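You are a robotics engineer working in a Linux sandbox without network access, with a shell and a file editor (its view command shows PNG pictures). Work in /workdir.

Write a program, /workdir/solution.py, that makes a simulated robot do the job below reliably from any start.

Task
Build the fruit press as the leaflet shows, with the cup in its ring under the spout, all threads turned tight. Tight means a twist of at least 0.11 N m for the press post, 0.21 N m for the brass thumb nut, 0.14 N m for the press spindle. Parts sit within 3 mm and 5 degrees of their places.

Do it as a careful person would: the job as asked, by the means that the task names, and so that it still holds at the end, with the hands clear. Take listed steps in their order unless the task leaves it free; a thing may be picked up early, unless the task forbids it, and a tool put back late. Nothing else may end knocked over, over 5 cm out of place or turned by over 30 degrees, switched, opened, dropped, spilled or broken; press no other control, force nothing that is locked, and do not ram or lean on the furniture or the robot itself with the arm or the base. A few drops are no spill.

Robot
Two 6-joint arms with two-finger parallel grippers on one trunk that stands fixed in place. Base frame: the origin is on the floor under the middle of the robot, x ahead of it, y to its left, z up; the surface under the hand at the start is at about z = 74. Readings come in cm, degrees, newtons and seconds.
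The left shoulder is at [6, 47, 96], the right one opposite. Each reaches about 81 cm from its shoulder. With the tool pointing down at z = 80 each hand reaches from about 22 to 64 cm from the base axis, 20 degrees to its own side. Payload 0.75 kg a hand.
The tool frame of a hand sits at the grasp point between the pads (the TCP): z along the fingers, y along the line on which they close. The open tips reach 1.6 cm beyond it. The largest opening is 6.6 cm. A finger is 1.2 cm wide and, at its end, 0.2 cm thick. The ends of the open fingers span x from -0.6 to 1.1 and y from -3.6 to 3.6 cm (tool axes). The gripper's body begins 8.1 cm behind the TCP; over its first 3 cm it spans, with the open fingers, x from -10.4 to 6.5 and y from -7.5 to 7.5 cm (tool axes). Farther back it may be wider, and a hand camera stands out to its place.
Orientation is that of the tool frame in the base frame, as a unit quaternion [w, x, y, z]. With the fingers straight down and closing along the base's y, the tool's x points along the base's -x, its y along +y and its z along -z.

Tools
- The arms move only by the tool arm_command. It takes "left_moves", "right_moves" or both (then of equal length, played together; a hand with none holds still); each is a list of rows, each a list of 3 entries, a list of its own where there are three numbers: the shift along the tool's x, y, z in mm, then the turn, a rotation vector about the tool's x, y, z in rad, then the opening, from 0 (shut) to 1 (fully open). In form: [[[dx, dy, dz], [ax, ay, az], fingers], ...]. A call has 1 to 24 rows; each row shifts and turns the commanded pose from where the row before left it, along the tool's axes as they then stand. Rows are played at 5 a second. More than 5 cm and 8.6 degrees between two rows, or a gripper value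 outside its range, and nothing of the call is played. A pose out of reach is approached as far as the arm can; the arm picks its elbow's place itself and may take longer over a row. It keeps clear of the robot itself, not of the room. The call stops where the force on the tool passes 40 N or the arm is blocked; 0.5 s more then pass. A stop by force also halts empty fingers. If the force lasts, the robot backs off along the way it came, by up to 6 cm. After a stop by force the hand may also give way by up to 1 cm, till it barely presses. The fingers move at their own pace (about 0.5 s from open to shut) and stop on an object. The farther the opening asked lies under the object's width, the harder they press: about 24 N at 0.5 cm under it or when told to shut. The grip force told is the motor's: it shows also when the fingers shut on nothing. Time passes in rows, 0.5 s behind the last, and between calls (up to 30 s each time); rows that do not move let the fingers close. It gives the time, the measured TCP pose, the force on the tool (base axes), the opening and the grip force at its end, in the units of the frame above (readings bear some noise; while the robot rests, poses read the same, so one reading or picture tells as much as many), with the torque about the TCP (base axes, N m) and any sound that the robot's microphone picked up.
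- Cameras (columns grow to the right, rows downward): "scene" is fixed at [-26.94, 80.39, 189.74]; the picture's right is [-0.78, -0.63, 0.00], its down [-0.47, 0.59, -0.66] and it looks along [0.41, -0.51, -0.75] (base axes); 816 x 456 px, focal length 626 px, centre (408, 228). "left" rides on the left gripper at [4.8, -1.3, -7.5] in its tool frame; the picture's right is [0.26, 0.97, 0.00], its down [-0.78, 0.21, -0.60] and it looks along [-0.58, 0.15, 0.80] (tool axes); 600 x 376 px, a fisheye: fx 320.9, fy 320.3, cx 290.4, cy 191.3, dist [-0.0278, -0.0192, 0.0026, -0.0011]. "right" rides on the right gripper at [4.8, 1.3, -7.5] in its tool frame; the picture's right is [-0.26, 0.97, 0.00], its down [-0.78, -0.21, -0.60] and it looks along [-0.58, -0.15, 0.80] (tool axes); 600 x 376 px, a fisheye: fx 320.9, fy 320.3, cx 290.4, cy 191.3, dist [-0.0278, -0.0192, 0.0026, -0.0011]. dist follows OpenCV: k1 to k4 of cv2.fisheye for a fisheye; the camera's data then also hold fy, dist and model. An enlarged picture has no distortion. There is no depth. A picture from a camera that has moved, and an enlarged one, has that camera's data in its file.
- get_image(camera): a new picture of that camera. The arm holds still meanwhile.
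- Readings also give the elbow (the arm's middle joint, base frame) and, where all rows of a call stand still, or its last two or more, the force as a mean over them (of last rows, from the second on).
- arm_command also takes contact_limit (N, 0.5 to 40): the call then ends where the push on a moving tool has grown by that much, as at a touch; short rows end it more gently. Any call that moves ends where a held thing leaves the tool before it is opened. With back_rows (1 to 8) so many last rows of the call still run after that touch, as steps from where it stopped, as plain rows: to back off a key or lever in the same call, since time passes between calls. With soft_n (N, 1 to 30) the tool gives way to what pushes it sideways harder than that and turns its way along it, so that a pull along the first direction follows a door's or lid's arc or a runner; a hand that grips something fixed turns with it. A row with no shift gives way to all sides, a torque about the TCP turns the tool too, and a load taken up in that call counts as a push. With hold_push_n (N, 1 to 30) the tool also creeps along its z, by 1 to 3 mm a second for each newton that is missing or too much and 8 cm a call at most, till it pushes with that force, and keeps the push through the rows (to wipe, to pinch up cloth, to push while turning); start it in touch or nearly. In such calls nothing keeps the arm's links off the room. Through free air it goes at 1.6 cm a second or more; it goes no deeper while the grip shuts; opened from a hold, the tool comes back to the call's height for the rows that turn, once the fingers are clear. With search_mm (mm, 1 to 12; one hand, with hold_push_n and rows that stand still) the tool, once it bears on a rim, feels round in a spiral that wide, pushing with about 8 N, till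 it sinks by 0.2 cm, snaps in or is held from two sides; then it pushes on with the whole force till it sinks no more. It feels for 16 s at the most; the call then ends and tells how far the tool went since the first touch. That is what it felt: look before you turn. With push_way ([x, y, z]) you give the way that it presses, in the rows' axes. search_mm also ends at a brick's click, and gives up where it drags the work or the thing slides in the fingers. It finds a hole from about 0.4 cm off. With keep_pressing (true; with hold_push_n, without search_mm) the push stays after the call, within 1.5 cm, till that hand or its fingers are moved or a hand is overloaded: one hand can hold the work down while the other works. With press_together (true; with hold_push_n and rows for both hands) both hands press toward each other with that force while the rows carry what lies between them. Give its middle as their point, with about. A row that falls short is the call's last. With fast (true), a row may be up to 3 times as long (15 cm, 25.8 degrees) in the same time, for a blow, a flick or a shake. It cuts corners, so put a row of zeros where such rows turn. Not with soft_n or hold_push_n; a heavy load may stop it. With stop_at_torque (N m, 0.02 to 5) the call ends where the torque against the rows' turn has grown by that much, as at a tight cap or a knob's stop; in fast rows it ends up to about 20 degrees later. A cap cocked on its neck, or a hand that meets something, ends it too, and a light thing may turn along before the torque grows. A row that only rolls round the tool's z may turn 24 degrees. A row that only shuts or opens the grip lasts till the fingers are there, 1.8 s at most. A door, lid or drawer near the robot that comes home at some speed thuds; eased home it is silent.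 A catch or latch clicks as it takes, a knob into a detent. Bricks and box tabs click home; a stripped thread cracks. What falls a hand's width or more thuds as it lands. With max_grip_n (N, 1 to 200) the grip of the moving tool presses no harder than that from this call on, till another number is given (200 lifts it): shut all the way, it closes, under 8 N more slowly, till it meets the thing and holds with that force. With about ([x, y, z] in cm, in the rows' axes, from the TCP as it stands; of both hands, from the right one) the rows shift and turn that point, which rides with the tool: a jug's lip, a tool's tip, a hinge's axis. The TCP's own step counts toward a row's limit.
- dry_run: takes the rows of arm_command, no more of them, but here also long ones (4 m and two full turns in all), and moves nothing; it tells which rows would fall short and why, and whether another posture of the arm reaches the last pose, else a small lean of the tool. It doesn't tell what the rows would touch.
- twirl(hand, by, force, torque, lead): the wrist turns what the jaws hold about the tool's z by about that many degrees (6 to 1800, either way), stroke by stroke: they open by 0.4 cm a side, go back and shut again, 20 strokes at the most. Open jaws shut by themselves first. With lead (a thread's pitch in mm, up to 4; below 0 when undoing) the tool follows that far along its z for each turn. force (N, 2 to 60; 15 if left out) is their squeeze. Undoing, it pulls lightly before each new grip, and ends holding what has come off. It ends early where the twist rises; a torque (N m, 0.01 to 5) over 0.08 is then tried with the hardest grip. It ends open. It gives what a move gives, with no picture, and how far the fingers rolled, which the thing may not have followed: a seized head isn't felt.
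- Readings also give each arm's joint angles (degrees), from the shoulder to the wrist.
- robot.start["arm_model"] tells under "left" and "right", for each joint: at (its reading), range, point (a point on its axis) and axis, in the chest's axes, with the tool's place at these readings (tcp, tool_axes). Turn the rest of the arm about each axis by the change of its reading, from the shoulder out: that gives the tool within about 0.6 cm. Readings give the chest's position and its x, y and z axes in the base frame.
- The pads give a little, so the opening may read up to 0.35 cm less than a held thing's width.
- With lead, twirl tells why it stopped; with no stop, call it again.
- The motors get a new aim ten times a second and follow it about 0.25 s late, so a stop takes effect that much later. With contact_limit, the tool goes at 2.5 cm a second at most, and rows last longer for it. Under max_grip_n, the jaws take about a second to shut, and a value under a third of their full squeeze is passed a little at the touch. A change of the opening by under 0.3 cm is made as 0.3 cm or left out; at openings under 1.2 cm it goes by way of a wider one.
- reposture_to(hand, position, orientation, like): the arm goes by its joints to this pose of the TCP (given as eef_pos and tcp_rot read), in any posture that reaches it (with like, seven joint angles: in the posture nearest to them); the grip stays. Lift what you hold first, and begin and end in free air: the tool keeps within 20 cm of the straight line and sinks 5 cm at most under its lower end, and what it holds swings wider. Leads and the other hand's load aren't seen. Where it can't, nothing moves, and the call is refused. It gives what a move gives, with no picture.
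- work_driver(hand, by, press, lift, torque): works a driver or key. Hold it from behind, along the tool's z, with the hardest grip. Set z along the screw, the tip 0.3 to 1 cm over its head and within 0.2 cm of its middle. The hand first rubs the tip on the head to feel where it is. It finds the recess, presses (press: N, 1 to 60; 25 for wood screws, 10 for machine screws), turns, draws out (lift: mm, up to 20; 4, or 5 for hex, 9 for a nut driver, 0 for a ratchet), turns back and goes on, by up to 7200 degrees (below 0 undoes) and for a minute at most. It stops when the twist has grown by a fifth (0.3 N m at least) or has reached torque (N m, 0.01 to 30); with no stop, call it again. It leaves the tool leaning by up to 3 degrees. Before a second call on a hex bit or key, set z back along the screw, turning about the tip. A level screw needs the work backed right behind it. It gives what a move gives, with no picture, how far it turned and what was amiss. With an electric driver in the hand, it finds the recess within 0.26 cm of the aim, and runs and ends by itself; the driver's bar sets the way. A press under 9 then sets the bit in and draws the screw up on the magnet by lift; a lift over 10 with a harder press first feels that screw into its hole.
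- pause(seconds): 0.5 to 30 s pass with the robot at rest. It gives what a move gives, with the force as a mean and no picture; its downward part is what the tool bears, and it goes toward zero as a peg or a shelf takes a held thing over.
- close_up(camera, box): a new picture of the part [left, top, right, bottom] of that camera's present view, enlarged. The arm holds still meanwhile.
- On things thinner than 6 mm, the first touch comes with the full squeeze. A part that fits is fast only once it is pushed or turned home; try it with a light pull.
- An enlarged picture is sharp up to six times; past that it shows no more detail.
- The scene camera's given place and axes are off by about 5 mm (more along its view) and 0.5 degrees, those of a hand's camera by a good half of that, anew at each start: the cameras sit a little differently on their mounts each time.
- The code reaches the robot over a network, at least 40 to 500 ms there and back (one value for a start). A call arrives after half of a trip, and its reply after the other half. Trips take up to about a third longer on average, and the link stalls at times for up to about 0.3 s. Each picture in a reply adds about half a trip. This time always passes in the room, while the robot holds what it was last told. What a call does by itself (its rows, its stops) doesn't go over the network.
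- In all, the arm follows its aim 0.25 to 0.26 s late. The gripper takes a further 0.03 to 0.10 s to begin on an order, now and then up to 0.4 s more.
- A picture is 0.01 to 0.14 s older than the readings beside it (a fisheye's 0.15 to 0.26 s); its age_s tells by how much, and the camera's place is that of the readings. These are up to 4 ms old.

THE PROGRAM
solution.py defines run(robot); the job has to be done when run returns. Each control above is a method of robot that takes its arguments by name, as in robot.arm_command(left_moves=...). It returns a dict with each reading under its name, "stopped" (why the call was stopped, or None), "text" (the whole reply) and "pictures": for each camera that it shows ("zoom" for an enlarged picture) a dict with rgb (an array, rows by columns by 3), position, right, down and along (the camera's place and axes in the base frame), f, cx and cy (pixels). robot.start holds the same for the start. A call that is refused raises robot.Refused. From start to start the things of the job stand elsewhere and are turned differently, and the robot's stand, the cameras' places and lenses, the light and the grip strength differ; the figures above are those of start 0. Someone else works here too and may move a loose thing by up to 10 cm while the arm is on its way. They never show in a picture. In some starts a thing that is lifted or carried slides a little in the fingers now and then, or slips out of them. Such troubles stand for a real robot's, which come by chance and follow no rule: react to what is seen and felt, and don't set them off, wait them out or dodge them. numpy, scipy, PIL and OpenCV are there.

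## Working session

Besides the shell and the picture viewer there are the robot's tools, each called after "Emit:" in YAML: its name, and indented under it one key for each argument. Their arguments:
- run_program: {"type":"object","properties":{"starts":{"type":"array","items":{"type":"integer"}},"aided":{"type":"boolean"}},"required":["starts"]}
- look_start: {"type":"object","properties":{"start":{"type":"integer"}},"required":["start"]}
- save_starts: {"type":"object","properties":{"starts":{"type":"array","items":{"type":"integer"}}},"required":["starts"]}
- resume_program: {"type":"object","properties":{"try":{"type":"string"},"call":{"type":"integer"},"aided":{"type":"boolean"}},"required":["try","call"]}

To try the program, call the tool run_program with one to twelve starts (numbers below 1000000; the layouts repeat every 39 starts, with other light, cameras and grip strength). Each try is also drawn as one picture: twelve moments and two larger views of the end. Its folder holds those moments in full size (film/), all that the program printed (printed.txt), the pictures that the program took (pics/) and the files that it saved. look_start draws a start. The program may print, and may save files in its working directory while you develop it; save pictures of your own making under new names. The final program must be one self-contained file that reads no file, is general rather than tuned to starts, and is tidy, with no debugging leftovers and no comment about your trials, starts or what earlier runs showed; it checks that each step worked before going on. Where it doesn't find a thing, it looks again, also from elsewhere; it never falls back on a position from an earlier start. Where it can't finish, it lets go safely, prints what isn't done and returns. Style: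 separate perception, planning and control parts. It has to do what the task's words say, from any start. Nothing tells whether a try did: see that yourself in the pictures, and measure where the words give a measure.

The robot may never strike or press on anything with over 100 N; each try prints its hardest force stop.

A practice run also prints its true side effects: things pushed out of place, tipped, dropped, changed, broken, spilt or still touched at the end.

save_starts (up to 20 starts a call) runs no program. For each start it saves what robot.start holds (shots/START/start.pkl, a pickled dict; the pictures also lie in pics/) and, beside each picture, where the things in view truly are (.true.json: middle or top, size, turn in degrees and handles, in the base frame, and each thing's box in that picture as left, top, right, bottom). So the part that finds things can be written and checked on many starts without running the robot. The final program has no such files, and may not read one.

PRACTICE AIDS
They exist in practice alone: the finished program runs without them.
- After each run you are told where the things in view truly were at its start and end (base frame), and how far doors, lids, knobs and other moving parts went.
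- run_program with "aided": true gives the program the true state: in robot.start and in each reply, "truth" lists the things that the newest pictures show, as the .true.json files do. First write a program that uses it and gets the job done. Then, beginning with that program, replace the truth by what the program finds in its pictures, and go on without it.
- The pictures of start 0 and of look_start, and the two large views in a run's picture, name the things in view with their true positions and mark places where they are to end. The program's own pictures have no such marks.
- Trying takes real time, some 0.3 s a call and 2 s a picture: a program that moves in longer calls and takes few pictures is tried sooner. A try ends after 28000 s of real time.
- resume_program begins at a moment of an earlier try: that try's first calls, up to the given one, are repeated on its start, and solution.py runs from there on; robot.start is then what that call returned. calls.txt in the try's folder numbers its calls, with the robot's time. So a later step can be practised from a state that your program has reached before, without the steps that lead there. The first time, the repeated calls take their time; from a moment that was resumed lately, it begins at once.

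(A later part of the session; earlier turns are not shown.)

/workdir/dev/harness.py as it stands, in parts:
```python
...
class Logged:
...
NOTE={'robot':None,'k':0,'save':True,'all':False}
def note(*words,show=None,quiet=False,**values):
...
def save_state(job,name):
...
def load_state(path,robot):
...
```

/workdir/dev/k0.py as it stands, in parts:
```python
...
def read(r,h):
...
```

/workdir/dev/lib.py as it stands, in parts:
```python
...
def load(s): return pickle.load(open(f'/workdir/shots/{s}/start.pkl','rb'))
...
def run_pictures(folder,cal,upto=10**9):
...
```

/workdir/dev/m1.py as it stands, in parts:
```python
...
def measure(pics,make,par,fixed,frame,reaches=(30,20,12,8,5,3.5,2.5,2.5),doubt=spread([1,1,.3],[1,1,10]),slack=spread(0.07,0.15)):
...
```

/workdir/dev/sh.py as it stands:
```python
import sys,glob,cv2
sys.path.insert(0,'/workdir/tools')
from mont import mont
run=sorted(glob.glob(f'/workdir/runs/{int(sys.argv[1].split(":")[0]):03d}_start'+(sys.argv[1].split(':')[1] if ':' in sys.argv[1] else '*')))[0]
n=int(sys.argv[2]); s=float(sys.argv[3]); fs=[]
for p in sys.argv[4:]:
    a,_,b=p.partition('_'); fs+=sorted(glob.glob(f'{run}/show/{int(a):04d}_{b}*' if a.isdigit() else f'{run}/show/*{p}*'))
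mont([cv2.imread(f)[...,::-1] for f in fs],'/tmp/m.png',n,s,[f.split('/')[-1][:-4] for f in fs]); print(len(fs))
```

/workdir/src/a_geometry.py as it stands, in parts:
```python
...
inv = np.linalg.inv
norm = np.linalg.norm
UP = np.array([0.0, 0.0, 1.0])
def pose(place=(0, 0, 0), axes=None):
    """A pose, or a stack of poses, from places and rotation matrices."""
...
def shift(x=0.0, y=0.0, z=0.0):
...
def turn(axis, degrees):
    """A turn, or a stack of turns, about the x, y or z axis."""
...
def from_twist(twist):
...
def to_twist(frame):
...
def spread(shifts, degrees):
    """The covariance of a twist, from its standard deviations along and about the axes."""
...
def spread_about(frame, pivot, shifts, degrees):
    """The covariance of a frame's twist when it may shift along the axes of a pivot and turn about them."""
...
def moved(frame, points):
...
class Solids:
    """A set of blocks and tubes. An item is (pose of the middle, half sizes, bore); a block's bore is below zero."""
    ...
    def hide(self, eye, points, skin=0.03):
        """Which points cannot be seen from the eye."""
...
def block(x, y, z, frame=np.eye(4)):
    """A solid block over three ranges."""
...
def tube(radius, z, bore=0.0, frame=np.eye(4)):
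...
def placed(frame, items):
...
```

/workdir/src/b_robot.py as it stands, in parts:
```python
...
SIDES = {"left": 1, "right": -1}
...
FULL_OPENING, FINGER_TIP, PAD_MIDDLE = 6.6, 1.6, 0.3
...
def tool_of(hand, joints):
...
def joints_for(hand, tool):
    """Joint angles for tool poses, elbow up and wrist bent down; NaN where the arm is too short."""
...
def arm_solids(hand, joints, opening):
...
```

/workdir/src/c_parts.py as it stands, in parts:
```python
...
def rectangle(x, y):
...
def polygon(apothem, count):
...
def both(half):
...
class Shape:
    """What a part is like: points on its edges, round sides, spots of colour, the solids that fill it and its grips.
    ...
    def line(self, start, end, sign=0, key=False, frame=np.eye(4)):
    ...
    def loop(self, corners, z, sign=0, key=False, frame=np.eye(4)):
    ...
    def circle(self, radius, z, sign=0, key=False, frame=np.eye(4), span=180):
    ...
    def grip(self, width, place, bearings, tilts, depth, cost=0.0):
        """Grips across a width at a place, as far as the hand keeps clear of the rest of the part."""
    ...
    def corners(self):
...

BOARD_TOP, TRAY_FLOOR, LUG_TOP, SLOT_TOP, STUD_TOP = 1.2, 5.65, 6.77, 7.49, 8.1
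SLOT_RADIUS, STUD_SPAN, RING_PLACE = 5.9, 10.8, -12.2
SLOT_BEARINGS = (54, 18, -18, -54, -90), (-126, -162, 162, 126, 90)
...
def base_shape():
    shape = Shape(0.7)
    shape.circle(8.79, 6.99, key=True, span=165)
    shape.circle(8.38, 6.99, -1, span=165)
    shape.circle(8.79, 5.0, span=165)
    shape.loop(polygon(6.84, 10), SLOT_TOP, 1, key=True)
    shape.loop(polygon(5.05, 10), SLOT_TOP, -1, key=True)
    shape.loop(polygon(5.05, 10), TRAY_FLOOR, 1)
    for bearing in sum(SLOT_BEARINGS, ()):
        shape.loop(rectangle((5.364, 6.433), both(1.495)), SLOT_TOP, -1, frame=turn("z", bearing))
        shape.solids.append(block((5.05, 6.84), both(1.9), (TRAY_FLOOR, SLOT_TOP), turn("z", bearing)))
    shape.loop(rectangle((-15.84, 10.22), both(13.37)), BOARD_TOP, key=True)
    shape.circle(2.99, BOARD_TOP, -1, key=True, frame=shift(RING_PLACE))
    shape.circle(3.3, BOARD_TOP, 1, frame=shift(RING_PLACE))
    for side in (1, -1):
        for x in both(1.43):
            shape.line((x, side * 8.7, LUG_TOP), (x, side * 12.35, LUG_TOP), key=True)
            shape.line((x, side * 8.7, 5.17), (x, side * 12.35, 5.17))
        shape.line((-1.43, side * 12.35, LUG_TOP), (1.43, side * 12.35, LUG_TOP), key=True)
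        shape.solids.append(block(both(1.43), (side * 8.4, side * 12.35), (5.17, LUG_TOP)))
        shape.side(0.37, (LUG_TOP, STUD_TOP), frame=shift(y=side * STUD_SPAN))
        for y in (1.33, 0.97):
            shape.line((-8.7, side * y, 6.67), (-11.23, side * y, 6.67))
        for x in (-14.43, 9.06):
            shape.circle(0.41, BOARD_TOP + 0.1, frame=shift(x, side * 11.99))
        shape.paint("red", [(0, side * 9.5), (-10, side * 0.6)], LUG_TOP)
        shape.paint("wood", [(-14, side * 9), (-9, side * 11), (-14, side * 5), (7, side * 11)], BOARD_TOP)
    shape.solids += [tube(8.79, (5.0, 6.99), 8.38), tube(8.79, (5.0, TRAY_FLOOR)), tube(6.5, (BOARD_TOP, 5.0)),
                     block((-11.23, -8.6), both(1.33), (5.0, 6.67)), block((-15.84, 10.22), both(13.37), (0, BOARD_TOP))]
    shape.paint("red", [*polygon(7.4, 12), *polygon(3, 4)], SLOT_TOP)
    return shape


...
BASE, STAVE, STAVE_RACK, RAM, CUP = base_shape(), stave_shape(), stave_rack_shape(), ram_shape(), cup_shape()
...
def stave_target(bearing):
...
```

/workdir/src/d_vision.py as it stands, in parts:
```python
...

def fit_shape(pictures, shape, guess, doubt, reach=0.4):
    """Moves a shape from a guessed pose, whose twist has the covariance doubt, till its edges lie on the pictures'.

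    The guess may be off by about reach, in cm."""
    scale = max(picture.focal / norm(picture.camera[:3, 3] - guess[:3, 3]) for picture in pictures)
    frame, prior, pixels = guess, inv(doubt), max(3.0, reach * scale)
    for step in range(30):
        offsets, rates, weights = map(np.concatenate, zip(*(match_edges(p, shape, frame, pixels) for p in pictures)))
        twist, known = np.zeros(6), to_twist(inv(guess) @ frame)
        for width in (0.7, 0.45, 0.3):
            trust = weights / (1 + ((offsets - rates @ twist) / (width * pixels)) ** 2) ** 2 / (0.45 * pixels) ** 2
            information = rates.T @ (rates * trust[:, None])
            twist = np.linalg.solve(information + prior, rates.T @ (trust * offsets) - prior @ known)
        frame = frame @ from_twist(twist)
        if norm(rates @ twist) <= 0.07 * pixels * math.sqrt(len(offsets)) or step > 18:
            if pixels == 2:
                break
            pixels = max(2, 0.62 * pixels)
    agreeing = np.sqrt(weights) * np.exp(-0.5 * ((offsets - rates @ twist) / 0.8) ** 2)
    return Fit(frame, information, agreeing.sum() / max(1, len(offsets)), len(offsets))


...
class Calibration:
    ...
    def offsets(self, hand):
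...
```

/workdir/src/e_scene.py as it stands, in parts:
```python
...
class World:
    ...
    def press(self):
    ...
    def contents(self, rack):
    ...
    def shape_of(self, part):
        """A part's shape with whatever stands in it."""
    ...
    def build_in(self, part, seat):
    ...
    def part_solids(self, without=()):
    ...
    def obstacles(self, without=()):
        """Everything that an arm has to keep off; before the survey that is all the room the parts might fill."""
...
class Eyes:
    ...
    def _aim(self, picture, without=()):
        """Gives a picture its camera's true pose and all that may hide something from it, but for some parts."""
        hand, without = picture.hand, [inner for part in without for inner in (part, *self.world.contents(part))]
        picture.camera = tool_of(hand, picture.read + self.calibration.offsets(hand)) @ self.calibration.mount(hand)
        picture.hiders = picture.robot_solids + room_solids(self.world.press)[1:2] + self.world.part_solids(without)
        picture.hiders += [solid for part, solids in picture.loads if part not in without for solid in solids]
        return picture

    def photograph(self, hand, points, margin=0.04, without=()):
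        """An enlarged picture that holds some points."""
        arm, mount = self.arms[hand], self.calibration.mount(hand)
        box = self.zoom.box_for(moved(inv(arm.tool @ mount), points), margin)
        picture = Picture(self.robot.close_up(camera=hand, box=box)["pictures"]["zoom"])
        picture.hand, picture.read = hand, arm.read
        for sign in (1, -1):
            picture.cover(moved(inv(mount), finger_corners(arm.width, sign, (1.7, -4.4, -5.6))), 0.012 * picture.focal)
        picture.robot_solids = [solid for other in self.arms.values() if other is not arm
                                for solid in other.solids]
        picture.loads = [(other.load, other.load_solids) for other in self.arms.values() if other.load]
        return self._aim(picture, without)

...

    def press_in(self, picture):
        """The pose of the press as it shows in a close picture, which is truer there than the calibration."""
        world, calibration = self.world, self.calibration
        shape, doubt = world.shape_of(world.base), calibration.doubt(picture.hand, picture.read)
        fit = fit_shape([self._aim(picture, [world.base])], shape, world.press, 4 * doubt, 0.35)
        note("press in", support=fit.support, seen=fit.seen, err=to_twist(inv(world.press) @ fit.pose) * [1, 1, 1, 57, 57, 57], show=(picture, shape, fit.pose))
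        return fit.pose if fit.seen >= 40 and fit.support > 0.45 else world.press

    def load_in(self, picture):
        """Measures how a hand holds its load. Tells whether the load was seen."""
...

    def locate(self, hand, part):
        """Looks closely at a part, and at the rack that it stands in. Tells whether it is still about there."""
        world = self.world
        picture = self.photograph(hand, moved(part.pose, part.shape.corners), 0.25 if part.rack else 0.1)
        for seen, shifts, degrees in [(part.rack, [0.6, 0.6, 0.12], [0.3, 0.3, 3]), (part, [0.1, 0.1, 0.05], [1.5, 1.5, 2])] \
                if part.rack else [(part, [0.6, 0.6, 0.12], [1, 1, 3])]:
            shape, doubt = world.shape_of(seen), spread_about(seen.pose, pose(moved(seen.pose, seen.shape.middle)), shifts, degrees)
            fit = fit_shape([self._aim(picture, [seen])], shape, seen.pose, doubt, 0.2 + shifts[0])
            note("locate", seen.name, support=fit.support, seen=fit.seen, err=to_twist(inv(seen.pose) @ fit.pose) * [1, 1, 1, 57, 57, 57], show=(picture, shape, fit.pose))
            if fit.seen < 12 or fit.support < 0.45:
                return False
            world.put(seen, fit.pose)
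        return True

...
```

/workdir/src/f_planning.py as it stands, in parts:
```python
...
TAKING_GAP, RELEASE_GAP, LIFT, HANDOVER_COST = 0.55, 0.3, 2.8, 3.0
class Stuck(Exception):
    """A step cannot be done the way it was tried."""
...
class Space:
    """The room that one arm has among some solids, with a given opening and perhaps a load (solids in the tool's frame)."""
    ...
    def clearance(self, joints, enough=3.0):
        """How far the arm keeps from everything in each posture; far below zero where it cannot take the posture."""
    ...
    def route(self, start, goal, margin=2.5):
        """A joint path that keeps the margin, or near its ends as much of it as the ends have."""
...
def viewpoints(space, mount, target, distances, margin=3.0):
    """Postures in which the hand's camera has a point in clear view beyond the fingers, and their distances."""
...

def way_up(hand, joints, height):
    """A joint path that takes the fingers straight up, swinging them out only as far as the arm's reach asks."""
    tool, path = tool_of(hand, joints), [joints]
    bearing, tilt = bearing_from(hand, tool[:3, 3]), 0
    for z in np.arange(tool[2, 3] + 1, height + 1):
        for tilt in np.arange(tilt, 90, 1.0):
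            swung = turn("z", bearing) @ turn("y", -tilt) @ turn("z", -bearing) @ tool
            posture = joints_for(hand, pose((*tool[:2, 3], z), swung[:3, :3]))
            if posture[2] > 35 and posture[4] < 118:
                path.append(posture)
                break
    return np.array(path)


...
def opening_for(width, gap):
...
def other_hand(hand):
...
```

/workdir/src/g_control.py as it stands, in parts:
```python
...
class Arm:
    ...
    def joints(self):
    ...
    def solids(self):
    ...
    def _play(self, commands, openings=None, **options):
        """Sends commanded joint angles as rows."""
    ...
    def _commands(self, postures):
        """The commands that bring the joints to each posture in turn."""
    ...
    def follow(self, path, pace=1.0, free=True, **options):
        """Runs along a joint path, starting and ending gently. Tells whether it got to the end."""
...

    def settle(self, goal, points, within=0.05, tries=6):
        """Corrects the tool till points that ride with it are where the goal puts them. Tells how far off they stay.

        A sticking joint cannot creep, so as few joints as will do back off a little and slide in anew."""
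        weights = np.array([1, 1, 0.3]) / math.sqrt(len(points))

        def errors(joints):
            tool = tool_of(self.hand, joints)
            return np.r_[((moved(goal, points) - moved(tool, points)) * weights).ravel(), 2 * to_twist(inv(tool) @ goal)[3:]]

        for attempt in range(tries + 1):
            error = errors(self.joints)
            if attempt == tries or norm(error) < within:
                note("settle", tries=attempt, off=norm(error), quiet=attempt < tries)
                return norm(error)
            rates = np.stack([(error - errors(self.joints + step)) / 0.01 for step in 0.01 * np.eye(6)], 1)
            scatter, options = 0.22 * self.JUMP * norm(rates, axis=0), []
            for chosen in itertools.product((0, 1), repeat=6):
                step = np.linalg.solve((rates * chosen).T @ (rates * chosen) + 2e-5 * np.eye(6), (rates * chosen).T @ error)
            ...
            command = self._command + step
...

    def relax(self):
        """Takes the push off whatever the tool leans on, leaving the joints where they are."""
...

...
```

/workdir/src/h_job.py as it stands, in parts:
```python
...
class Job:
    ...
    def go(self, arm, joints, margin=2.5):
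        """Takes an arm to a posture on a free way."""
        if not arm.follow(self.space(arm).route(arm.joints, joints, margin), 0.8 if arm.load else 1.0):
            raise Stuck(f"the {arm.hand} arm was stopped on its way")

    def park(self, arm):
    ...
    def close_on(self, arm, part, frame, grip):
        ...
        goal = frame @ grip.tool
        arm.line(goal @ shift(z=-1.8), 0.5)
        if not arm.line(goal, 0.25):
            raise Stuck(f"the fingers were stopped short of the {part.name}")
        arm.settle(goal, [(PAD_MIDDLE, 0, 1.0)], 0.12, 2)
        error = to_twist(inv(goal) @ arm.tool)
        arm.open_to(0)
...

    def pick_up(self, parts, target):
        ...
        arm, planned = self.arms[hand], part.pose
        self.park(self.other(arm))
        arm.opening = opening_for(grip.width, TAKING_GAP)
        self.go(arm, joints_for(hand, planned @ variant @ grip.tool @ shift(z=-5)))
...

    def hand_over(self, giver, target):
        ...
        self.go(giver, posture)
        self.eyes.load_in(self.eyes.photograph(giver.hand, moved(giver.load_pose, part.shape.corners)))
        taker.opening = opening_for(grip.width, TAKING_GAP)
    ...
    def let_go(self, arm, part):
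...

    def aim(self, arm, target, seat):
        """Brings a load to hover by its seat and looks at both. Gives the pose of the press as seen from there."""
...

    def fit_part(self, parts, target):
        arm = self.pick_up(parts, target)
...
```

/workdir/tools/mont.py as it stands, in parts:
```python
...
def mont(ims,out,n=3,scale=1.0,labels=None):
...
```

```bash
cd /workdir && export OMP_NUM_THREADS=1 OPENBLAS_NUM_THREADS=1 && ls runs/013_start34/state runs/013_start14/state runs/016_start23/state && cat > dev/m4.py <<'EOF'
exec(open('/workdir/dev/m1.py').read())
def base(Ro,Ri,zr,Rl,zl,ao,ai,zf,s0,s1,sw,xf,xb,yb,zb,rx,r0,r1,lw,ly,zt,zu,sy,sr,zs,k0,k1,ky,sx,so,si,zsp):
    shape=Shape(0.4)
    shape.circle(Ro,zr,span=165); shape.circle(Ri,zr,-1,span=165); shape.circle(Rl,zl,span=165)
    shape.loop(polygon(ao,10),SLOT_TOP,1); shape.loop(polygon(ai,10),SLOT_TOP,-1); shape.loop(polygon(ai,10),zf,1)
    for b in sum(SLOT_BEARINGS,()):
        shape.loop(rectangle((s0,s1),both(sw)),SLOT_TOP,-1,frame=turn('z',b)); shape.solids.append(block((ai,ao),both(1.9),(zf,SLOT_TOP),turn('z',b)))
    shape.loop(rectangle((xf,xb),both(yb)),zb); shape.circle(r0,zb,-1,frame=shift(rx)); shape.circle(r1,zb,1,frame=shift(rx))
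    for side in (1,-1):
        for x in both(lw): shape.line((x,side*8.9,zt),(x,side*ly,zt)); shape.line((x,side*8.9,zu),(x,side*ly,zu))
        shape.line((-lw,side*ly,zt),(lw,side*ly,zt)); shape.solids.append(block(both(lw),(side*8.4,side*ly),(zu,zt)))
        shape.side(sr,(zt,zs),frame=shift(y=side*sy)); shape.circle(sr-.06,zs,frame=shift(y=side*sy))
        for y in (so,si): shape.line((-8.9,side*y,zsp),(sx,side*y,zsp))
        shape.line((sx,side*so,zsp),(sx,side*so,zsp-1.2))
        for x in (k0,k1): shape.circle(0.41,zb+0.1,frame=shift(x,side*ky))
    shape.solids+=[tube(min(Ro,Rl),(zl,zr),Ri),tube(min(Ro,Rl),(zl,zf)),tube(6.5,(zb,zl)),block((sx,-8.6),both(so),(zl,zsp)),block((xf,xb),both(yb),(0,zb))]
    return shape
par=dict(Ro=8.79,Ri=8.38,zr=6.99,Rl=8.79,zl=5.2,ao=6.84,ai=5.05,zf=5.65,s0=5.364,s1=6.433,sw=1.495,xf=-15.84,xb=10.22,yb=13.37,zb=1.2,rx=-12.2,r0=2.99,r1=3.3,lw=1.43,ly=12.35,zt=6.77,zu=5.17,sy=10.8,sr=.37,zs=8.1,k0=-14.43,k1=9.06,ky=11.99,sx=-11.23,so=1.33,si=.97,zsp=6.67)
ims=[]
for f,dx in (('016_start23',-.6),('013_start34',0),('013_start14',0)):
    job=load_state(sorted(glob.glob(f'runs/{f}/state/*'))[0],None); cal=job.calibration
    ns={int(x.split('/')[-1][:4]) for x in glob.glob(f'runs/{f}/show/*press_*')}
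    P=[p for p in run_pictures('runs/'+f,cal) if p.n in ns]
    for p in P:
        fit=fit_shape([p],BASE,cal.press,spread(1,2),0.6); p.camera=cal.press@inv(fit.pose)@p.camera; p.s=fit.support
    P=[p for p in P if p.s>0.7]
    i,_,_=measure(P,base,{**par,'xb':10.22+dx,'k1':9.06+dx},[],cal.press,reaches=(14,10,7,5,3.5,2.5,2.5),doubt=spread(.3,1)); ims+=i[2:4]
mont(ims,'/tmp/m.png',3,0.85)
EOF
python dev/m4.py
```

```text
runs/013_start14/state:
67_survey.pkl

runs/013_start34/state:
62_survey.pkl

runs/016_start23/state:
44_survey.pkl
65_stave54.pkl
Ro=8.381(9) Ri=8.381(9) zr=6.993(3) Rl=8.756(9) zl=4.945(7) ao=6.841(7) ai=5.052(6) zf=5.661(8) s0=5.362(6) s1=6.433(7) sw=1.495(3) xf=-15.861(16) xb=9.923(11) yb=13.402(14) zb=1.142(8) rx=-12.180(13) r0=2.994(5) r1=3.299(5) lw=1.457(4) ly=12.317(14) zt=6.809(8) zu=5.208(12) sy=10.800(12) sr=0.358(3) zs=8.092(8) k0=-14.465(18) k1=8.465(13) ky=11.968(14) sx=-11.286(20) so=0.972(6) si=0.969(6) zsp=6.639(8) | at [45.71  4.76 74.1 ] yaw -0.1 lean 0.0 [0.89, 0.83, 0.91, 0.94, 0.93, 0.86, 0.88, 0.89, 0.88, 0.87, 0.9, 0.88, 0.92, 0.81]
Ro=8.385(7) Ri=8.385(7) zr=6.990(2) Rl=8.783(8) zl=4.975(6) ao=6.848(6) ai=5.055(5) zf=5.663(7) s0=5.368(5) s1=6.435(6) sw=1.494(3) xf=-15.870(14) xb=9.879(10) yb=13.396(12) zb=1.175(7) rx=-12.187(11) r0=2.990(4) r1=3.298(4) lw=1.433(4) ly=12.320(12) zt=6.846(5) zu=5.166(9) sy=10.804(10) sr=0.359(3) zs=8.093(6) k0=-14.437(17) k1=9.169(20) ky=11.964(15) sx=-11.183(14) so=1.330(5) si=0.969(5) zsp=6.645(7) | at [41.23 14.59 73.94] yaw -0.9 lean 0.0 [0.85, 0.82, 0.9, 0.94, 0.93, 0.94, 0.92, 0.88, 0.87, 0.88, 0.88, 0.94, 0.91, 0.91]
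Ro=8.382(7) Ri=8.382(7) zr=6.991(2) Rl=8.779(8) zl=4.980(5) ao=6.847(6) ai=5.051(5) zf=5.670(6) s0=5.368(5) s1=6.433(6) sw=1.493(3) xf=-15.882(14) xb=9.881(11) yb=13.417(11) zb=1.172(7) rx=-12.183(11) r0=2.987(4) r1=3.304(4) lw=1.403(4) ly=12.332(12) zt=6.868(5) zu=5.124(9) sy=10.801(10) sr=0.366(3) zs=8.091(6) k0=-14.442(16) k1=9.304(17) ky=11.956(13) sx=-11.181(13) so=1.327(6) si=0.965(6) zsp=6.651(6) | at [56.29  4.52 74.01] yaw -0.3 lean 0.0 [0.9, 0.88, 0.88, 0.91, 0.89, 0.92, 0.91, 0.9, 0.89, 0.91, 0.88, 0.88, 0.92, 0.91, 0.89]
```

View /tmp/m.png

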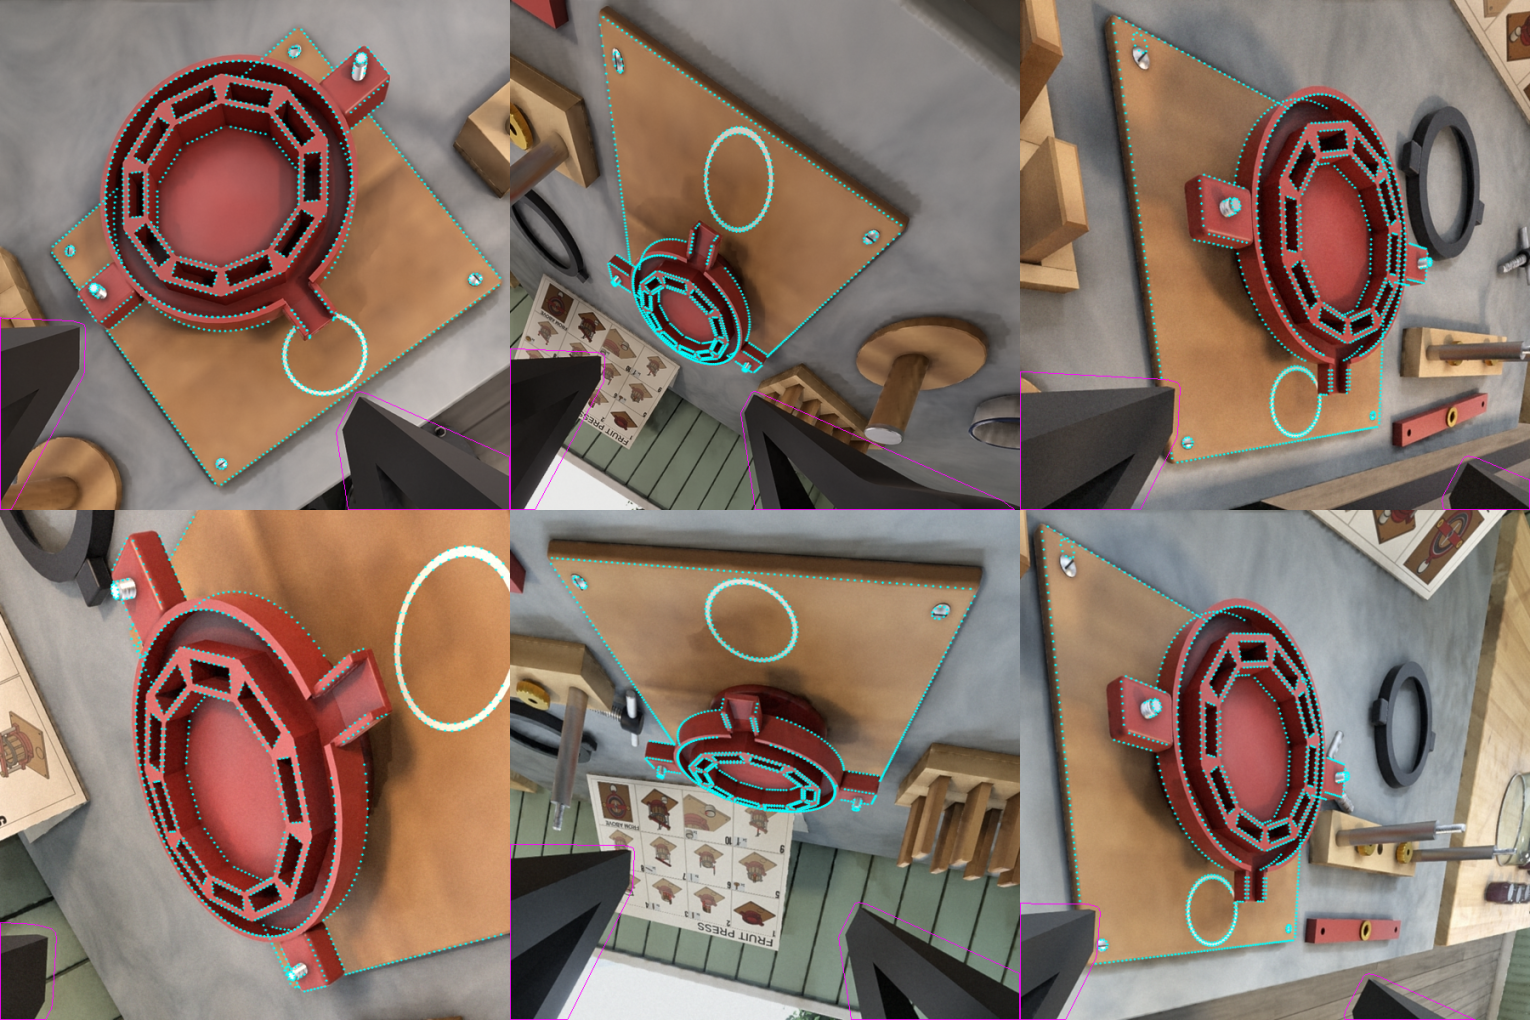

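```bash
cd /workdir && python - <<'EOF'
p='src/c_parts.py'; s=open(p).read()
s=s.replace("BOARD_TOP, TRAY_FLOOR, LUG_TOP, SLOT_TOP, STUD_TOP = 1.2, 5.65, 6.77, 7.49, 8.1","BOARD_TOP, TRAY_FLOOR, LUG_TOP, SLOT_TOP, STUD_TOP = 1.2, 5.68, 6.9, 7.49, 8.1")
s=s.replace("shape.circle(8.79, 5.0, span=165)","shape.circle(8.78, 4.98, span=165)")
s=s.replace("shape.loop(rectangle((-15.84, 10.22), both(13.37)), BOARD_TOP, key=True)","shape.loop(rectangle((-15.87, 9.89), both(13.4)), BOARD_TOP - 0.03, key=True)")
s=s.replace("shape.line((x, side * 8.7, LUG_TOP), (x, side * 12.35, LUG_TOP), key=True)","shape.line((x, side * 8.8, 6.85), (x, side * 12.32, 6.85), key=True)")
s=s.replace("shape.line((x, side * 8.7, 5.17), (x, side * 12.35, 5.17))","shape.line((x, side * 8.8, 5.17), (x, side * 12.32, 5.17))")
s=s.replace("shape.line((-1.43, side * 12.35, LUG_TOP), (1.43, side * 12.35, LUG_TOP), key=True)","shape.line((-1.43, side * 12.32, 6.85), (1.43, side * 12.32, 6.85), key=True)")
s=s.replace("block(both(1.43), (side * 8.4, side * 12.35), (5.17, LUG_TOP))","block(both(1.43), (side * 8.4, side * 12.32), (5.17, 6.85))")
s=s.replace("shape.side(0.37, (LUG_TOP, STUD_TOP), frame=shift(y=side * STUD_SPAN))","shape.side(0.36, (LUG_TOP, STUD_TOP), frame=shift(y=side * STUD_SPAN))\n        shape.circle(0.3, STUD_TOP, frame=shift(y=side * STUD_SPAN))")
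s=s.replace("shape.line((-8.7, side * y, 6.67), (-11.23, side * y, 6.67))","shape.line((-8.8, side * y, 6.65), (-11.2, side * y, 6.65))")
s=s.replace("for x in (-14.43, 9.06):\n            shape.circle(0.41, BOARD_TOP + 0.1, frame=shift(x, side * 11.99))","for x in (-14.45, 8.46):\n            shape.circle(0.41, BOARD_TOP + 0.1, frame=shift(x, side * 11.97))")
s=s.replace("block((-11.23, -8.6), both(1.33), (5.0, 6.67)), block((-15.84, 10.22), both(13.37), (0, BOARD_TOP))]","block((-11.2, -8.6), both(1.33), (5.0, 6.65)), block((-15.87, 9.89), both(13.4), (0, BOARD_TOP - 0.03))]")
open(p,'w').write(s)

p='src/g_control.py'; s=open(p).read()
a=s.index("    def settle("); b=s.index("    def relax(")
s=s[:a]+'''    def approach(self, goal, back, points, within, tries=6):
        """Slides the tool to a goal from a shift back, till points that ride with it land within some distance
        of their places, seen along the way. Tells how far off they are.

        A sticking joint cannot creep, so each correction takes a new run-up."""
        way, aim = back / norm(back), goal
        for attempt in range(tries):
            shares = [1, 1, 0.65, 0.3, 0] if attempt else [1, 0.65, 0.3, 0]
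            self._play(self._commands(joints_for(self.hand, pose(np.outer(shares, back)) @ aim)))
            landed = pose(-way * (way @ (self.tool - goal)[:3, 3])) @ self.tool
            off = norm(np.cross(moved(landed, points) - moved(goal, points), way), axis=1).max()
            note("approach", attempt, off=off, miss=(moved(self.tool, points) - moved(goal, points)).mean(0), force=self.force)
            if off < within or self.stopped:
                break
            aim = aim @ from_twist(0.55 * to_twist(inv(landed) @ goal))
        self.bias = inv(goal) @ aim
        return off

'''+s[b:]
open(p,'w').write(s)

p='src/e_scene.py'; s=open(p).read()
s=s.replace("""        picture.camera = tool_of(hand, picture.read + self.calibration.offsets(hand)) @ self.calibration.mount(hand)
""","""        picture.camera = picture.anchoring @ tool_of(hand, picture.read + self.calibration.offsets(hand)) @ self.calibration.mount(hand)
""")
s=s.replace("picture.hand, picture.read = hand, arm.read\n","picture.hand, picture.read, picture.anchoring = hand, arm.read, np.eye(4)\n")
a=s.index("    def press_in("); b=s.index("    def locate(")
s=s[:a]+'''    def at_press(self, hand, points):
        """A close picture of some points by the press, its camera anchored to the press as it shows there."""
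        world, picture = self.world, self.photograph(hand, points, 0.15, [self.world.base])
        shape, doubt = world.shape_of(world.base), self.calibration.doubt(hand, picture.read)
        fit = fit_shape([picture], shape, world.press, 2 * doubt, 0.35)
        note("anchor", hand, support=fit.support, seen=fit.seen, err=to_twist(inv(world.press) @ fit.pose) * [1, 1, 1, 57, 57, 57], show=(picture, shape, fit.pose))
        if fit.seen >= 40 and fit.support > 0.45:
            picture.anchoring = world.press @ inv(fit.pose)
        return picture

    def measure(self, part, pictures, guess, doubt):
        """The pose of a part that is about where it is guessed to be, or None."""
        pictures = [self._aim(picture, [part]) for picture in pictures]
        sizes, ways = np.linalg.eigh(doubt * np.outer(*[[1, 1, 1, 5, 5, 5]] * 2))
        fits = [fit_shape(pictures, part.shape, guess, doubt, 0.35)]
        for k, sign in itertools.product((5, 4, 3), (1.5, -1.5)):
            if max(fit.support for fit in fits) < 0.85:
                start = guess @ from_twist(sign * math.sqrt(sizes[k]) * ways[:, k] / [1, 1, 1, 5, 5, 5])
                fits.append(fit_shape(pictures, part.shape, guess, doubt, 0.25, start))
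        fit = max(fits, key=lambda fit: fit.support)
        for picture in pictures:
            note("measure", part.name, picture.hand, fits=len(fits), support=fit.support, seen=fit.seen, err=to_twist(inv(guess) @ fit.pose) * [1, 1, 1, 57, 57, 57], show=(picture, part.shape, fit.pose))
        return fit.pose if fit.seen >= 12 and fit.support > 0.45 else None

    def measure_load(self, arm, pictures):
        """Measures how a hand holds its load. Tells whether the load was seen."""
        guess, pads = arm.load_pose, arm.tool @ shift(PAD_MIDDLE, 0, 1.0)
        seen = self.measure(arm.load, pictures, guess, spread_about(guess, pads, [0.2, 0.1, 0.2], [1.2, 3, 1.2]))
        if seen is not None:
            arm.load.in_tool = inv(arm.tool) @ seen
        return seen is not None

'''+s[b:]
open(p,'w').write(s)

p='src/d_vision.py'; s=open(p).read()
s=s.replace("def fit_shape(pictures, shape, guess, doubt, reach=0.4):","def fit_shape(pictures, shape, guess, doubt, reach=0.4, start=None):")
s=s.replace("The guess may be off by about reach, in cm.","The start, which is the guess unless given, may be off by about reach, in cm.")
s=s.replace("frame, prior, pixels = guess, inv(doubt), max(3.0, reach * scale)","frame, prior, pixels = guess if start is None else start, inv(doubt), max(3.0, reach * scale)")
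open(p,'w').write(s)

p='src/f_planning.py'; s=open(p).read()
s=s.replace('''def way_up(''','''def side_view(space, mount, present, points, hiders, other_eye):
    """A posture from which a hand's camera sees some points well, and from another side than another eye does."""
    target, hiders = points.mean(0), Solids(hiders)
    postures = np.vstack([present, viewpoints(space, mount, target, (24, 32), 5.0)[0]])
    cameras = tool_of(space.hand, postures) @ mount
    sights, other = cameras[:, :3, 3] - target, (other_eye - target) / norm(other_eye - target)
    merits = 40 * norm(np.cross(sights, other), axis=1).clip(None, 0.85 * norm(sights, axis=1)) / norm(sights, axis=1)
    merits -= 0.7 * norm(sights, axis=1) + 0.08 * np.abs(postures - present).max(1)
    ahead = moved(inv(cameras[0]), target)
    in_view = ahead[2] > 15 and abs(ahead[0]) < 0.55 * ahead[2] and -0.95 < ahead[1] / ahead[2] < -0.1
    merits[0] += 8 if in_view and space.clearance(present[None], 4.0)[0] >= 4 else -np.inf
    best = np.argsort(-merits)[:120]
    merits = merits[best] - [50 * hiders.hide(camera[:3, 3], points).mean() for camera in cameras[best]]
    note("side view", merit=merits.max(), stay=best[merits.argmax()] == 0, sight=sights[best[merits.argmax()]])
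    return postures[best[merits.argmax()]] if np.isfinite(merits.max()) else None


def way_up(''')
open(p,'w').write(s)

p='src/h_job.py'; s=open(p).read()
s=s.replace('''        if not arm.follow(self.space(arm).route(arm.joints, joints, margin), 0.8 if arm.load else 1.0):
            raise''','''        other = self.other(arm)
        if np.abs(joints - arm.joints).max() < 0.01:
            return
        if not other.load and Space(arm.hand, other.solids).clearance(joints[None])[0] < 3:
            self.park(other)
        if not arm.follow(self.space(arm).route(arm.joints, joints, margin), 0.8 if arm.load else 1.0):
            raise''')
s=s.replace('''        arm.line(goal @ shift(z=-1.8), 0.5)
        if not arm.line(goal, 0.25):
            raise Stuck(f"the fingers were stopped short of the {part.name}")
        arm.settle(goal, [(PAD_MIDDLE, 0, 1.0)], 0.12, 2)
''','''        arm.line(goal @ shift(z=-1.8), 0.5)
        arm.approach(goal, -1.2 * goal[:3, 2], [(PAD_MIDDLE, 0, 1.0)], 0.18, 3)
        if arm.stopped:
            raise Stuck(f"the fingers were stopped short of the {part.name}")
''')
s=s.replace("        self.park(self.other(arm))\n        arm.opening = opening_for(grip.width, TAKING_GAP)","        arm.opening = opening_for(grip.width, TAKING_GAP)")
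s=s.replace("self.eyes.load_in(self.eyes.photograph(giver.hand, moved(giver.load_pose, part.shape.corners)))","self.eyes.measure_load(giver, [self.eyes.photograph(giver.hand, moved(giver.load_pose, part.shape.corners))])")
a=s.index("    def aim("); b=s.index("    def fit_part(")
s=s[:a]+'''    def attend(self, arm, joints, frame, shape):
        """Before a hand goes to a posture, brings the other one's camera to watch a part that will then have a pose."""
        other, world = self.other(arm), self.world
        mount, coming = self.calibration.mount(other.hand), arm_solids(arm.hand, joints, arm.width)
        points = moved(frame, shape.corners + (shape.middle - shape.corners) * [0, 0, 0.1])
        space = Space(other.hand, world.obstacles() + arm.solids + arm.load_solids + coming + placed(frame, shape.solids))
        eye = (tool_of(arm.hand, joints) @ self.calibration.mount(arm.hand))[:3, 3]
        posture = side_view(space, mount, other.joints, np.vstack([points, *[points[points[:, 2] < points[:, 2].mean()]] * 2]), world.part_solids() + coming, eye)
        if posture is not None:
            self.go(other, posture)

    def look_at_seat(self, hands, shape, *frames):
        points = np.vstack([moved(frame, shape.corners) for frame in frames])
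        return [self.eyes.at_press(hand, points) for hand in hands]

    def aim(self, arm, target, seat):
        """Brings a load to hover by its seat and measures from two sides how it hangs there."""
        part, press = arm.load, self.world.press
        hover = press @ pose(target.hover + UP * max(0, target.mouth - seat[2, 3])) @ seat
        posture = joints_for(arm.hand, hover @ inv(part.in_tool))
        self.attend(arm, posture, hover, part.shape)
        self.go(arm, posture)
        if not self.eyes.measure_load(arm, self.look_at_seat(SIDES, part.shape, arm.load_pose, press @ seat)):
            raise Stuck(f"the {part.name} is not seen in the hand")

    def put_in(self, arm, target, seat):
        part, press = arm.load, self.world.press
        self.aim(arm, target, seat)

        def tool_at(height):
            return press @ shift(z=height - seat[2, 3]) @ seat @ inv(part.in_tool)

        def height():
            return (inv(press) @ arm.load_pose)[2, 3]

        foot = moved(part.in_tool, part.shape.corners[part.shape.corners[:, 2] < 0.5])
        arm.approach(tool_at(target.mouth - 0.05), 0.8 * UP, foot, 0.13)
        arm.line(tool_at(target.mouth - 0.75) @ arm.bias, 0.2, free=False)
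        note("entered", at=to_twist(inv(press @ seat) @ arm.load_pose) * [1, 1, 1, 57, 57, 57], force=arm.force)
        if height() < target.mouth - 0.3:
            arm.line(tool_at(seat[2, 3] - 0.2) @ arm.bias, 0.25, free=False)
            note("down", at=to_twist(inv(press @ seat) @ arm.load_pose) * [1, 1, 1, 57, 57, 57], force=arm.force)
        if height() > seat[2, 3] + 0.35:
            arm.line(tool_at(target.mouth + 1), 0.25, free=False)
            return False
        arm.relax()
        self.world.build_in(part, target.seats[0])
        self.let_go(arm, part)
        seen = self.eyes.measure(part, self.look_at_seat([other_hand(arm.hand)], part.shape, part.pose), part.pose, spread([0.05, 0.05, 0.3], [2, 2, 2]))
        note("placed", at=None if seen is None else to_twist(inv(part.pose) @ seen) * [1, 1, 1, 57, 57, 57])
        return True

'''+s[b:]
open(p,'w').write(s)
EOF
cat > dev/e12.py <<'EOF'
def run(robot):
    robot=NOTE['robot']=Logged(robot,44); job=load_state('/workdir/runs/016_start23/state/44_survey.pkl',robot); W=job.world
    for b in sum(SLOT_BEARINGS,()):
        job.fit_part(W.contents(W.stave_rack),stave_target(b)); save_state(job,f'stave{b}')
EOF
dev/use.sh dev/e12.py
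```

```text
(no output)
```

Emit:
resume_program:
  try: "016_start23"
  call: 44
  aided: true

```text
start 23: the program crashed; ended at 206 s after 71 calls; force stops 0; side effects: fp stave is still touched; picture: runs/018_start23/film.png
truly, at the start (base frame, cm): oak stave middle [53.6, 41.9, 79.7], turned -99.0 degrees; oak stave middle [53.0, 37.8, 79.7], turned -99.0 degrees; oak stave middle [52.3, 33.6, 79.7], turned -99.0 degrees; oak stave middle [51.6, 29.5, 79.7], turned -99.0 degrees; oak stave middle [50.9, 25.3, 79.7], turned -99.0 degrees; oak stave middle [59.2, 41.0, 79.7], turned -99.0 degrees; oak stave middle [58.5, 36.9, 79.7], turned -99.0 degrees; oak stave middle [57.8, 32.7, 79.7], turned -99.0 degrees; oak stave middle [57.1, 28.6, 79.7], turned -99.0 degrees; oak stave middle [56.5, 24.4, 79.7], turned -99.0 degrees; basket hoop middle [56.4, -28.4, 74.8], turned -36.0 degrees; pressing ram middle [37.7, 30.0, 79.6], turned -80.0 degrees; press yoke middle [30.6, -24.9, 75.0], turned -89.0 degrees; enamel juice cup middle [36.4, 42.1, 75.7], turned -166.0 degrees; press post middle [38.3, -14.4, 83.7], turned -88.0 degrees; brass thumb nut middle [38.5, -19.3, 77.5], turned -88.0 degrees
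truly, at the end (base frame, cm): oak stave middle [53.6, 41.9, 79.7], turned -99.0 degrees; oak stave middle [53.0, 37.8, 79.7], turned -99.0 degrees; oak stave middle [52.3, 33.6, 79.7], turned -99.0 degrees; oak stave middle [51.6, 29.5, 79.7], turned -99.0 degrees; oak stave middle [51.6, 6.8, 84.6], turned -162.0 degrees; oak stave middle [59.2, 41.0, 79.7], turned -99.0 degrees; oak stave middle [58.5, 36.9, 79.7], turned -99.0 degrees; oak stave middle [57.8, 32.7, 79.7], turned -99.0 degrees; oak stave middle [57.1, 28.5, 82.3], turned -98.0 degrees; oak stave middle [49.4, 9.8, 84.6], turned -127.0 degrees; basket hoop middle [56.4, -28.4, 74.8], turned -36.0 degrees; pressing ram middle [37.7, 30.0, 79.6], turned -80.0 degrees; press yoke middle [30.6, -24.9, 75.0], turned -89.0 degrees; enamel juice cup middle [36.4, 42.1, 75.7], turned -166.0 degrees; press post middle [38.3, -14.4, 83.7], turned -88.0 degrees; brass thumb nut middle [38.5, -19.3, 77.5], turned -88.0 degrees
Traceback (most recent call last):
  File "solution.py", line 1866, in run
    job.fit_part(W.contents(W.stave_rack),stave_target(b)); save_state(job,f'stave{b}')
    ~~~~~~~~~~~~^^^^^^^^^^^^^^^^^^^^^^^^^^^^^^^^^^^^^^^^^^
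  File "solution.py", line 1781, in fit_part
    if self.put_in(arm, target, seat):
       ~~~~~~~~~~~^^^^^^^^^^^^^^^^^^^
  File "solution.py", line 1749, in put_in
    self.aim(arm, target, seat)
    ~~~~~~~~^^^^^^^^^^^^^^^^^^^
  File "solution.py", line 1743, in aim
    self.go(arm, posture)
    ~~~~~~~^^^^^^^^^^^^^^
  File "solution.py", line 1590, in go
    if not arm.follow(self.space(arm).route(arm.joints, joints, margin), 0.8 if arm.load else 1.0):
                      ~~~~~~~~~~~~~~~~~~~~~^^^^^^^^^^^^^^^^^^^^^^^^^^^^
  File "solution.py", line 1225, in route
    raise Stuck(f"no free way for the {self.hand} arm")
<run_path>.Stuck: no free way for the left arm
```

```bash
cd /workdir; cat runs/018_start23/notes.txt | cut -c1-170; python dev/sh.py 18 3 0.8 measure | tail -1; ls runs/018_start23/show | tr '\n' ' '
```

```text
[44] pick stave 5 left cost=0.03 width=1.00 at=[0.   0.02 8.5 ] tilt=5.00
[46] locate stave rack support=0.88 seen=225 err=[ 0.26 -0.19  0.14  0.16  0.   -0.16]
[46] locate stave 5 support=0.94 seen=72 err=[-0.01 -0.03  0.01 -0.1   0.09 -0.25]
[48] approach 0 off=0.08 miss=[ 0.06 -0.    0.26] force=[ 1.8 -0.5  1.7]
[49] closed stave 5 width=0.88 wanted=1.00 error=[-0.07  0.01 -0.25  0.14 -0.28  0.3 ] grip=33.10
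[50] seat stave at 54 degrees cost=0.01 seat=0
[50] side view merit=7.81 stay=False sight=[ -7.09 -19.81  11.86]
[53] anchor left support=0.80 seen=137 err=[-0.03  0.12  0.04  0.33 -0.13  0.06]
[54] anchor right support=0.81 seen=187 err=[ 0.24 -0.05  0.09  0.01 -0.24 -0.35]
[54] measure stave 5 left fits=7 support=0.64 seen=122 err=[-0.06  0.01  0.09 -0.51  0.12  0.87]
[54] measure stave 5 right fits=7 support=0.64 seen=122 err=[-0.06  0.01  0.09 -0.51  0.12  0.87]
[55] approach 0 off=0.02 miss=[-0.01 -0.02  0.16] force=[ 1.9 -1.1  1.6]
[56] entered at=[-0.02  0.04  1.07  0.26  0.09 -0.22] force=[-1.6  1.2  0.7]
[57] down at=[-0.02 -0.22  0.63 -0.37 -0.02  0.06] force=[ 1.  -1.4 12.8]
[58] side view merit=21.88 stay=True sight=[ -6.95 -19.94  11.98]
[60] anchor left support=0.79 seen=114 err=[ 0.01  0.02  0.05  0.13 -0.14  0.07]
[61] anchor right support=0.83 seen=187 err=[ 0.19 -0.11  0.11  0.   -0.21 -0.3 ]
[61] measure stave 5 left fits=7 support=0.88 seen=128 err=[ 0.02 -0.04 -0.6  -0.04  0.15 -0.69]
[61] measure stave 5 right fits=7 support=0.88 seen=128 err=[ 0.02 -0.04 -0.6  -0.04  0.15 -0.69]
[62] approach 0 off=0.24 miss=[-0.    0.24  0.06] force=[-2.2  1.3  3.8]
[63] approach 1 off=0.13 miss=[ 0.01 -0.13 -0.04] force=[ 2.2 -1.3  1. ]
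[64] entered at=[-0.08 -0.13  1.68 -0.29  0.16  0.15] force=[ 4.  -3.6  5.4]
[65] side view merit=21.88 stay=True sight=[ -6.95 -19.94  11.98]
[67] anchor left support=0.81 seen=117 err=[ 0.16  0.11  0.06  0.18 -0.26  0.2 ]
[68] anchor right support=0.86 seen=192 err=[ 0.19 -0.12  0.14  0.02 -0.22 -0.28]
[68] measure stave 5 left fits=7 support=0.71 seen=129 err=[-0.11  0.01 -0.1   0.17 -0.08 -0.13]
[68] measure stave 5 right fits=7 support=0.71 seen=129 err=[-0.11  0.01 -0.1   0.17 -0.08 -0.13]
[69] approach 0 off=0.07 miss=[ 0.04 -0.05 -0.06] force=[ 7.1 -5.7  1.8]
[70] entered at=[-0.08  0.01  0.99 -0.05  0.32  0.04] force=[ 6.9 -6.6  0.8]
[71] down at=[-0.08  0.03 -0.02  0.04  0.17 -0.04] force=[ 0.9 -1.4  2.1]
[76] anchor right support=0.75 seen=257 err=[ 0.16 -0.22  0.28 -0.05 -0.36 -0.22]
[76] measure stave 5 right fits=1 support=0.85 seen=67 err=[-0.01  0.01 -0.   -0.    0.21  0.23]
[76] placed at=[-0.01  0.01 -0.   -0.    0.21  0.23]
[76] pick stave 10 left cost=0.11 width=1.00 at=[0.   0.05 8.51] tilt=15.16
[78] locate stave rack support=0.80 seen=168 err=[-0.12 -0.22  0.03  0.05  0.17  0.09]
[78] locate stave 10 support=0.87 seen=72 err=[-0.   -0.02  0.01 -0.06  0.    0.01]
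[80] approach 0 off=0.14 miss=[0.1  0.07 0.1 ] force=[-2.4  1.5  0. ]
[81] closed stave 10 width=0.88 wanted=1.00 error=[-0.11  0.08 -0.07 -0.19 -0.01 -0.02] grip=32.90
[82] seat stave at 18 degrees cost=0.04 seat=0
[82] side view merit=19.87 stay=True sight=[ -9.09 -16.99  11.98]
[85] anchor left support=0.86 seen=178 err=[ 0.05  0.01  0.01 -0.08 -0.29  0.09]
[86] anchor right support=0.28 seen=179 err=[ 0.01  0.19  0.09  0.28 -0.04 -0.1 ]
[86] measure stave 10 left fits=7 support=0.55 seen=114 err=[-0.05 -0.44 -0.16 -0.6   0.53 -1.24]
[86] measure stave 10 right fits=7 support=0.55 seen=114 err=[-0.05 -0.44 -0.16 -0.6   0.53 -1.24]
[87] approach 0 off=0.10 miss=[ 0.07 -0.07 -0.14] force=[ 3.9 -4.   8.5]
[88] entered at=[ 0.09 -0.15  1.63 -0.5  -0.36  0.08] force=[ 5.3 -4.8  3.8]
[89] side view merit=19.87 stay=True sight=[ -9.09 -16.99  11.98]
[91] anchor left support=0.86 seen=125 err=[ 0.05  0.01  0.04 -0.06 -0.36 -0.01]
[92] anchor right support=0.25 seen=179 err=[ 0.01  0.16  0.13  0.26 -0.01 -0.06]
[92] measure stave 10 left fits=7 support=0.61 seen=108 err=[ 0.01  0.27 -0.01  1.81  0.06  0.19]
[92] measure stave 10 right fits=7 support=0.61 seen=108 err=[ 0.01  0.27 -0.01  1.81  0.06  0.19]
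[93] approach 0 off=0.16 miss=[ 0.1  -0.12 -0.19] force=[ 3.  -4.1  7.3]
[94] approach 1 off=0.13 miss=[-0.01  0.12 -0.02] force=[ 1.5 -1.3  1.6]
[95] entered at=[ 0.12  0.    1.58 -0.26 -0.16  0.1 ] force=[-2.6  2.   5.7]
[96] side view merit=19.87 stay=True sight=[ -9.09 -16.99  11.98]
[98] anchor left support=0.73 seen=171 err=[ 0.07  0.04  0.03  0.1  -0.22 -0.06]
[99] anchor right support=0.52 seen=173 err=[ 0.32 -0.08  0.29  0.22 -0.5  -0.31]
[99] measure stave 10 left fits=7 support=0.84 seen=101 err=[-0.08  0.68  0.22  2.93 -0.16  1.15]
[99] measure stave 10 right fits=7 support=0.84 seen=101 err=[-0.08  0.68  0.22  2.93 -0.16  1.15]
[100] approach 0 off=0.29 miss=[ 0.28 -0.02  0.06] force=[ 1.9 -1.5  8.5]
[101] approach 1 off=0.13 miss=[-0.06  0.11  0.12] force=[ 2.  -0.1  2.1]
[102] entered at=[-0.04  0.04  1.15  0.05  0.15 -0.35] force=[ 1.3 -0.2  0.8]
[103] down at=[ 0.01  0.03  0.03  0.01 -0.15 -0.16] force=[-0.9  1.3  6.8]
[108] anchor right support=0.22 seen=251 err=[ 0.04  0.17  0.18  0.3  -0.13 -0.07]
[108] measure stave 10 right fits=7 support=0.39 seen=67 err=[-0.    0.    0.58 -0.   -0.42  0.6 ]
[108] placed at=None
[108] pick stave 4 left cost=2.28 width=1.00 at=[0.   0.16 8.59] tilt=55.20
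[111] locate stave rack support=0.87 seen=328 err=[ 0.01  0.04 -0.05 -0.16  0.14 -0.1 ]
[111] locate stave 4 support=0.78 seen=56 err=[-0.06  0.01 -0.    0.04  0.15  1.68]
[113] approach 0 off=0.13 miss=[ 0.02 -0.13 -0.01] force=[-2.8  1.1  1.1]
[114] closed stave 4 width=0.88 wanted=1.00 error=[-0.01 -0.12  0.04  0.27  0.16 -0.35] grip=32.60
[115] seat stave at -18 degrees cost=1.60 seat=1
[115] side view merit=21.68 stay=True sight=[ -9.09 -13.34  11.98]
14
0046_locate_stave5.jpg 0046_locate_staverack.jpg 0053_anchor_left.jpg 0054_anchor_right.jpg 0054_measure_stave5_left.jpg 0054_measure_stave5_right.jpg 0060_anchor_left.jpg 0061_anchor_right.jpg 0061_measure_stave5_left.jpg 0061_measure_stave5_right.jpg 0067_anchor_left.jpg 0068_anchor_right.jpg 0068_measure_stave5_left.jpg 0068_measure_stave5_right.jpg 0076_anchor_right.jpg 0076_measure_stave5_right.jpg 0078_locate_stave10.jpg 0078_locate_staverack.jpg 0085_anchor_left.jpg 0086_anchor_right.jpg 0086_measure_stave10_left.jpg 0086_measure_stave10_right.jpg 0091_anchor_left.jpg 0092_anchor_right.jpg 0092_measure_stave10_left.jpg 0092_measure_stave10_right.jpg 0098_anchor_left.jpg 0099_anchor_right.jpg 0099_measure_stave10_left.jpg 0099_measure_stave10_right.jpg 0108_anchor_right.jpg 0108_measure_stave10_right.jpg 0111_locate_stave4.jpg 0111_locate_staverack.jpg 
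```

```bash
cd /workdir && python dev/sh.py 18 3 0.85 54 61_measure_stave5_right 86_anchor 86_measure_stave10_left
```

```text
6
```

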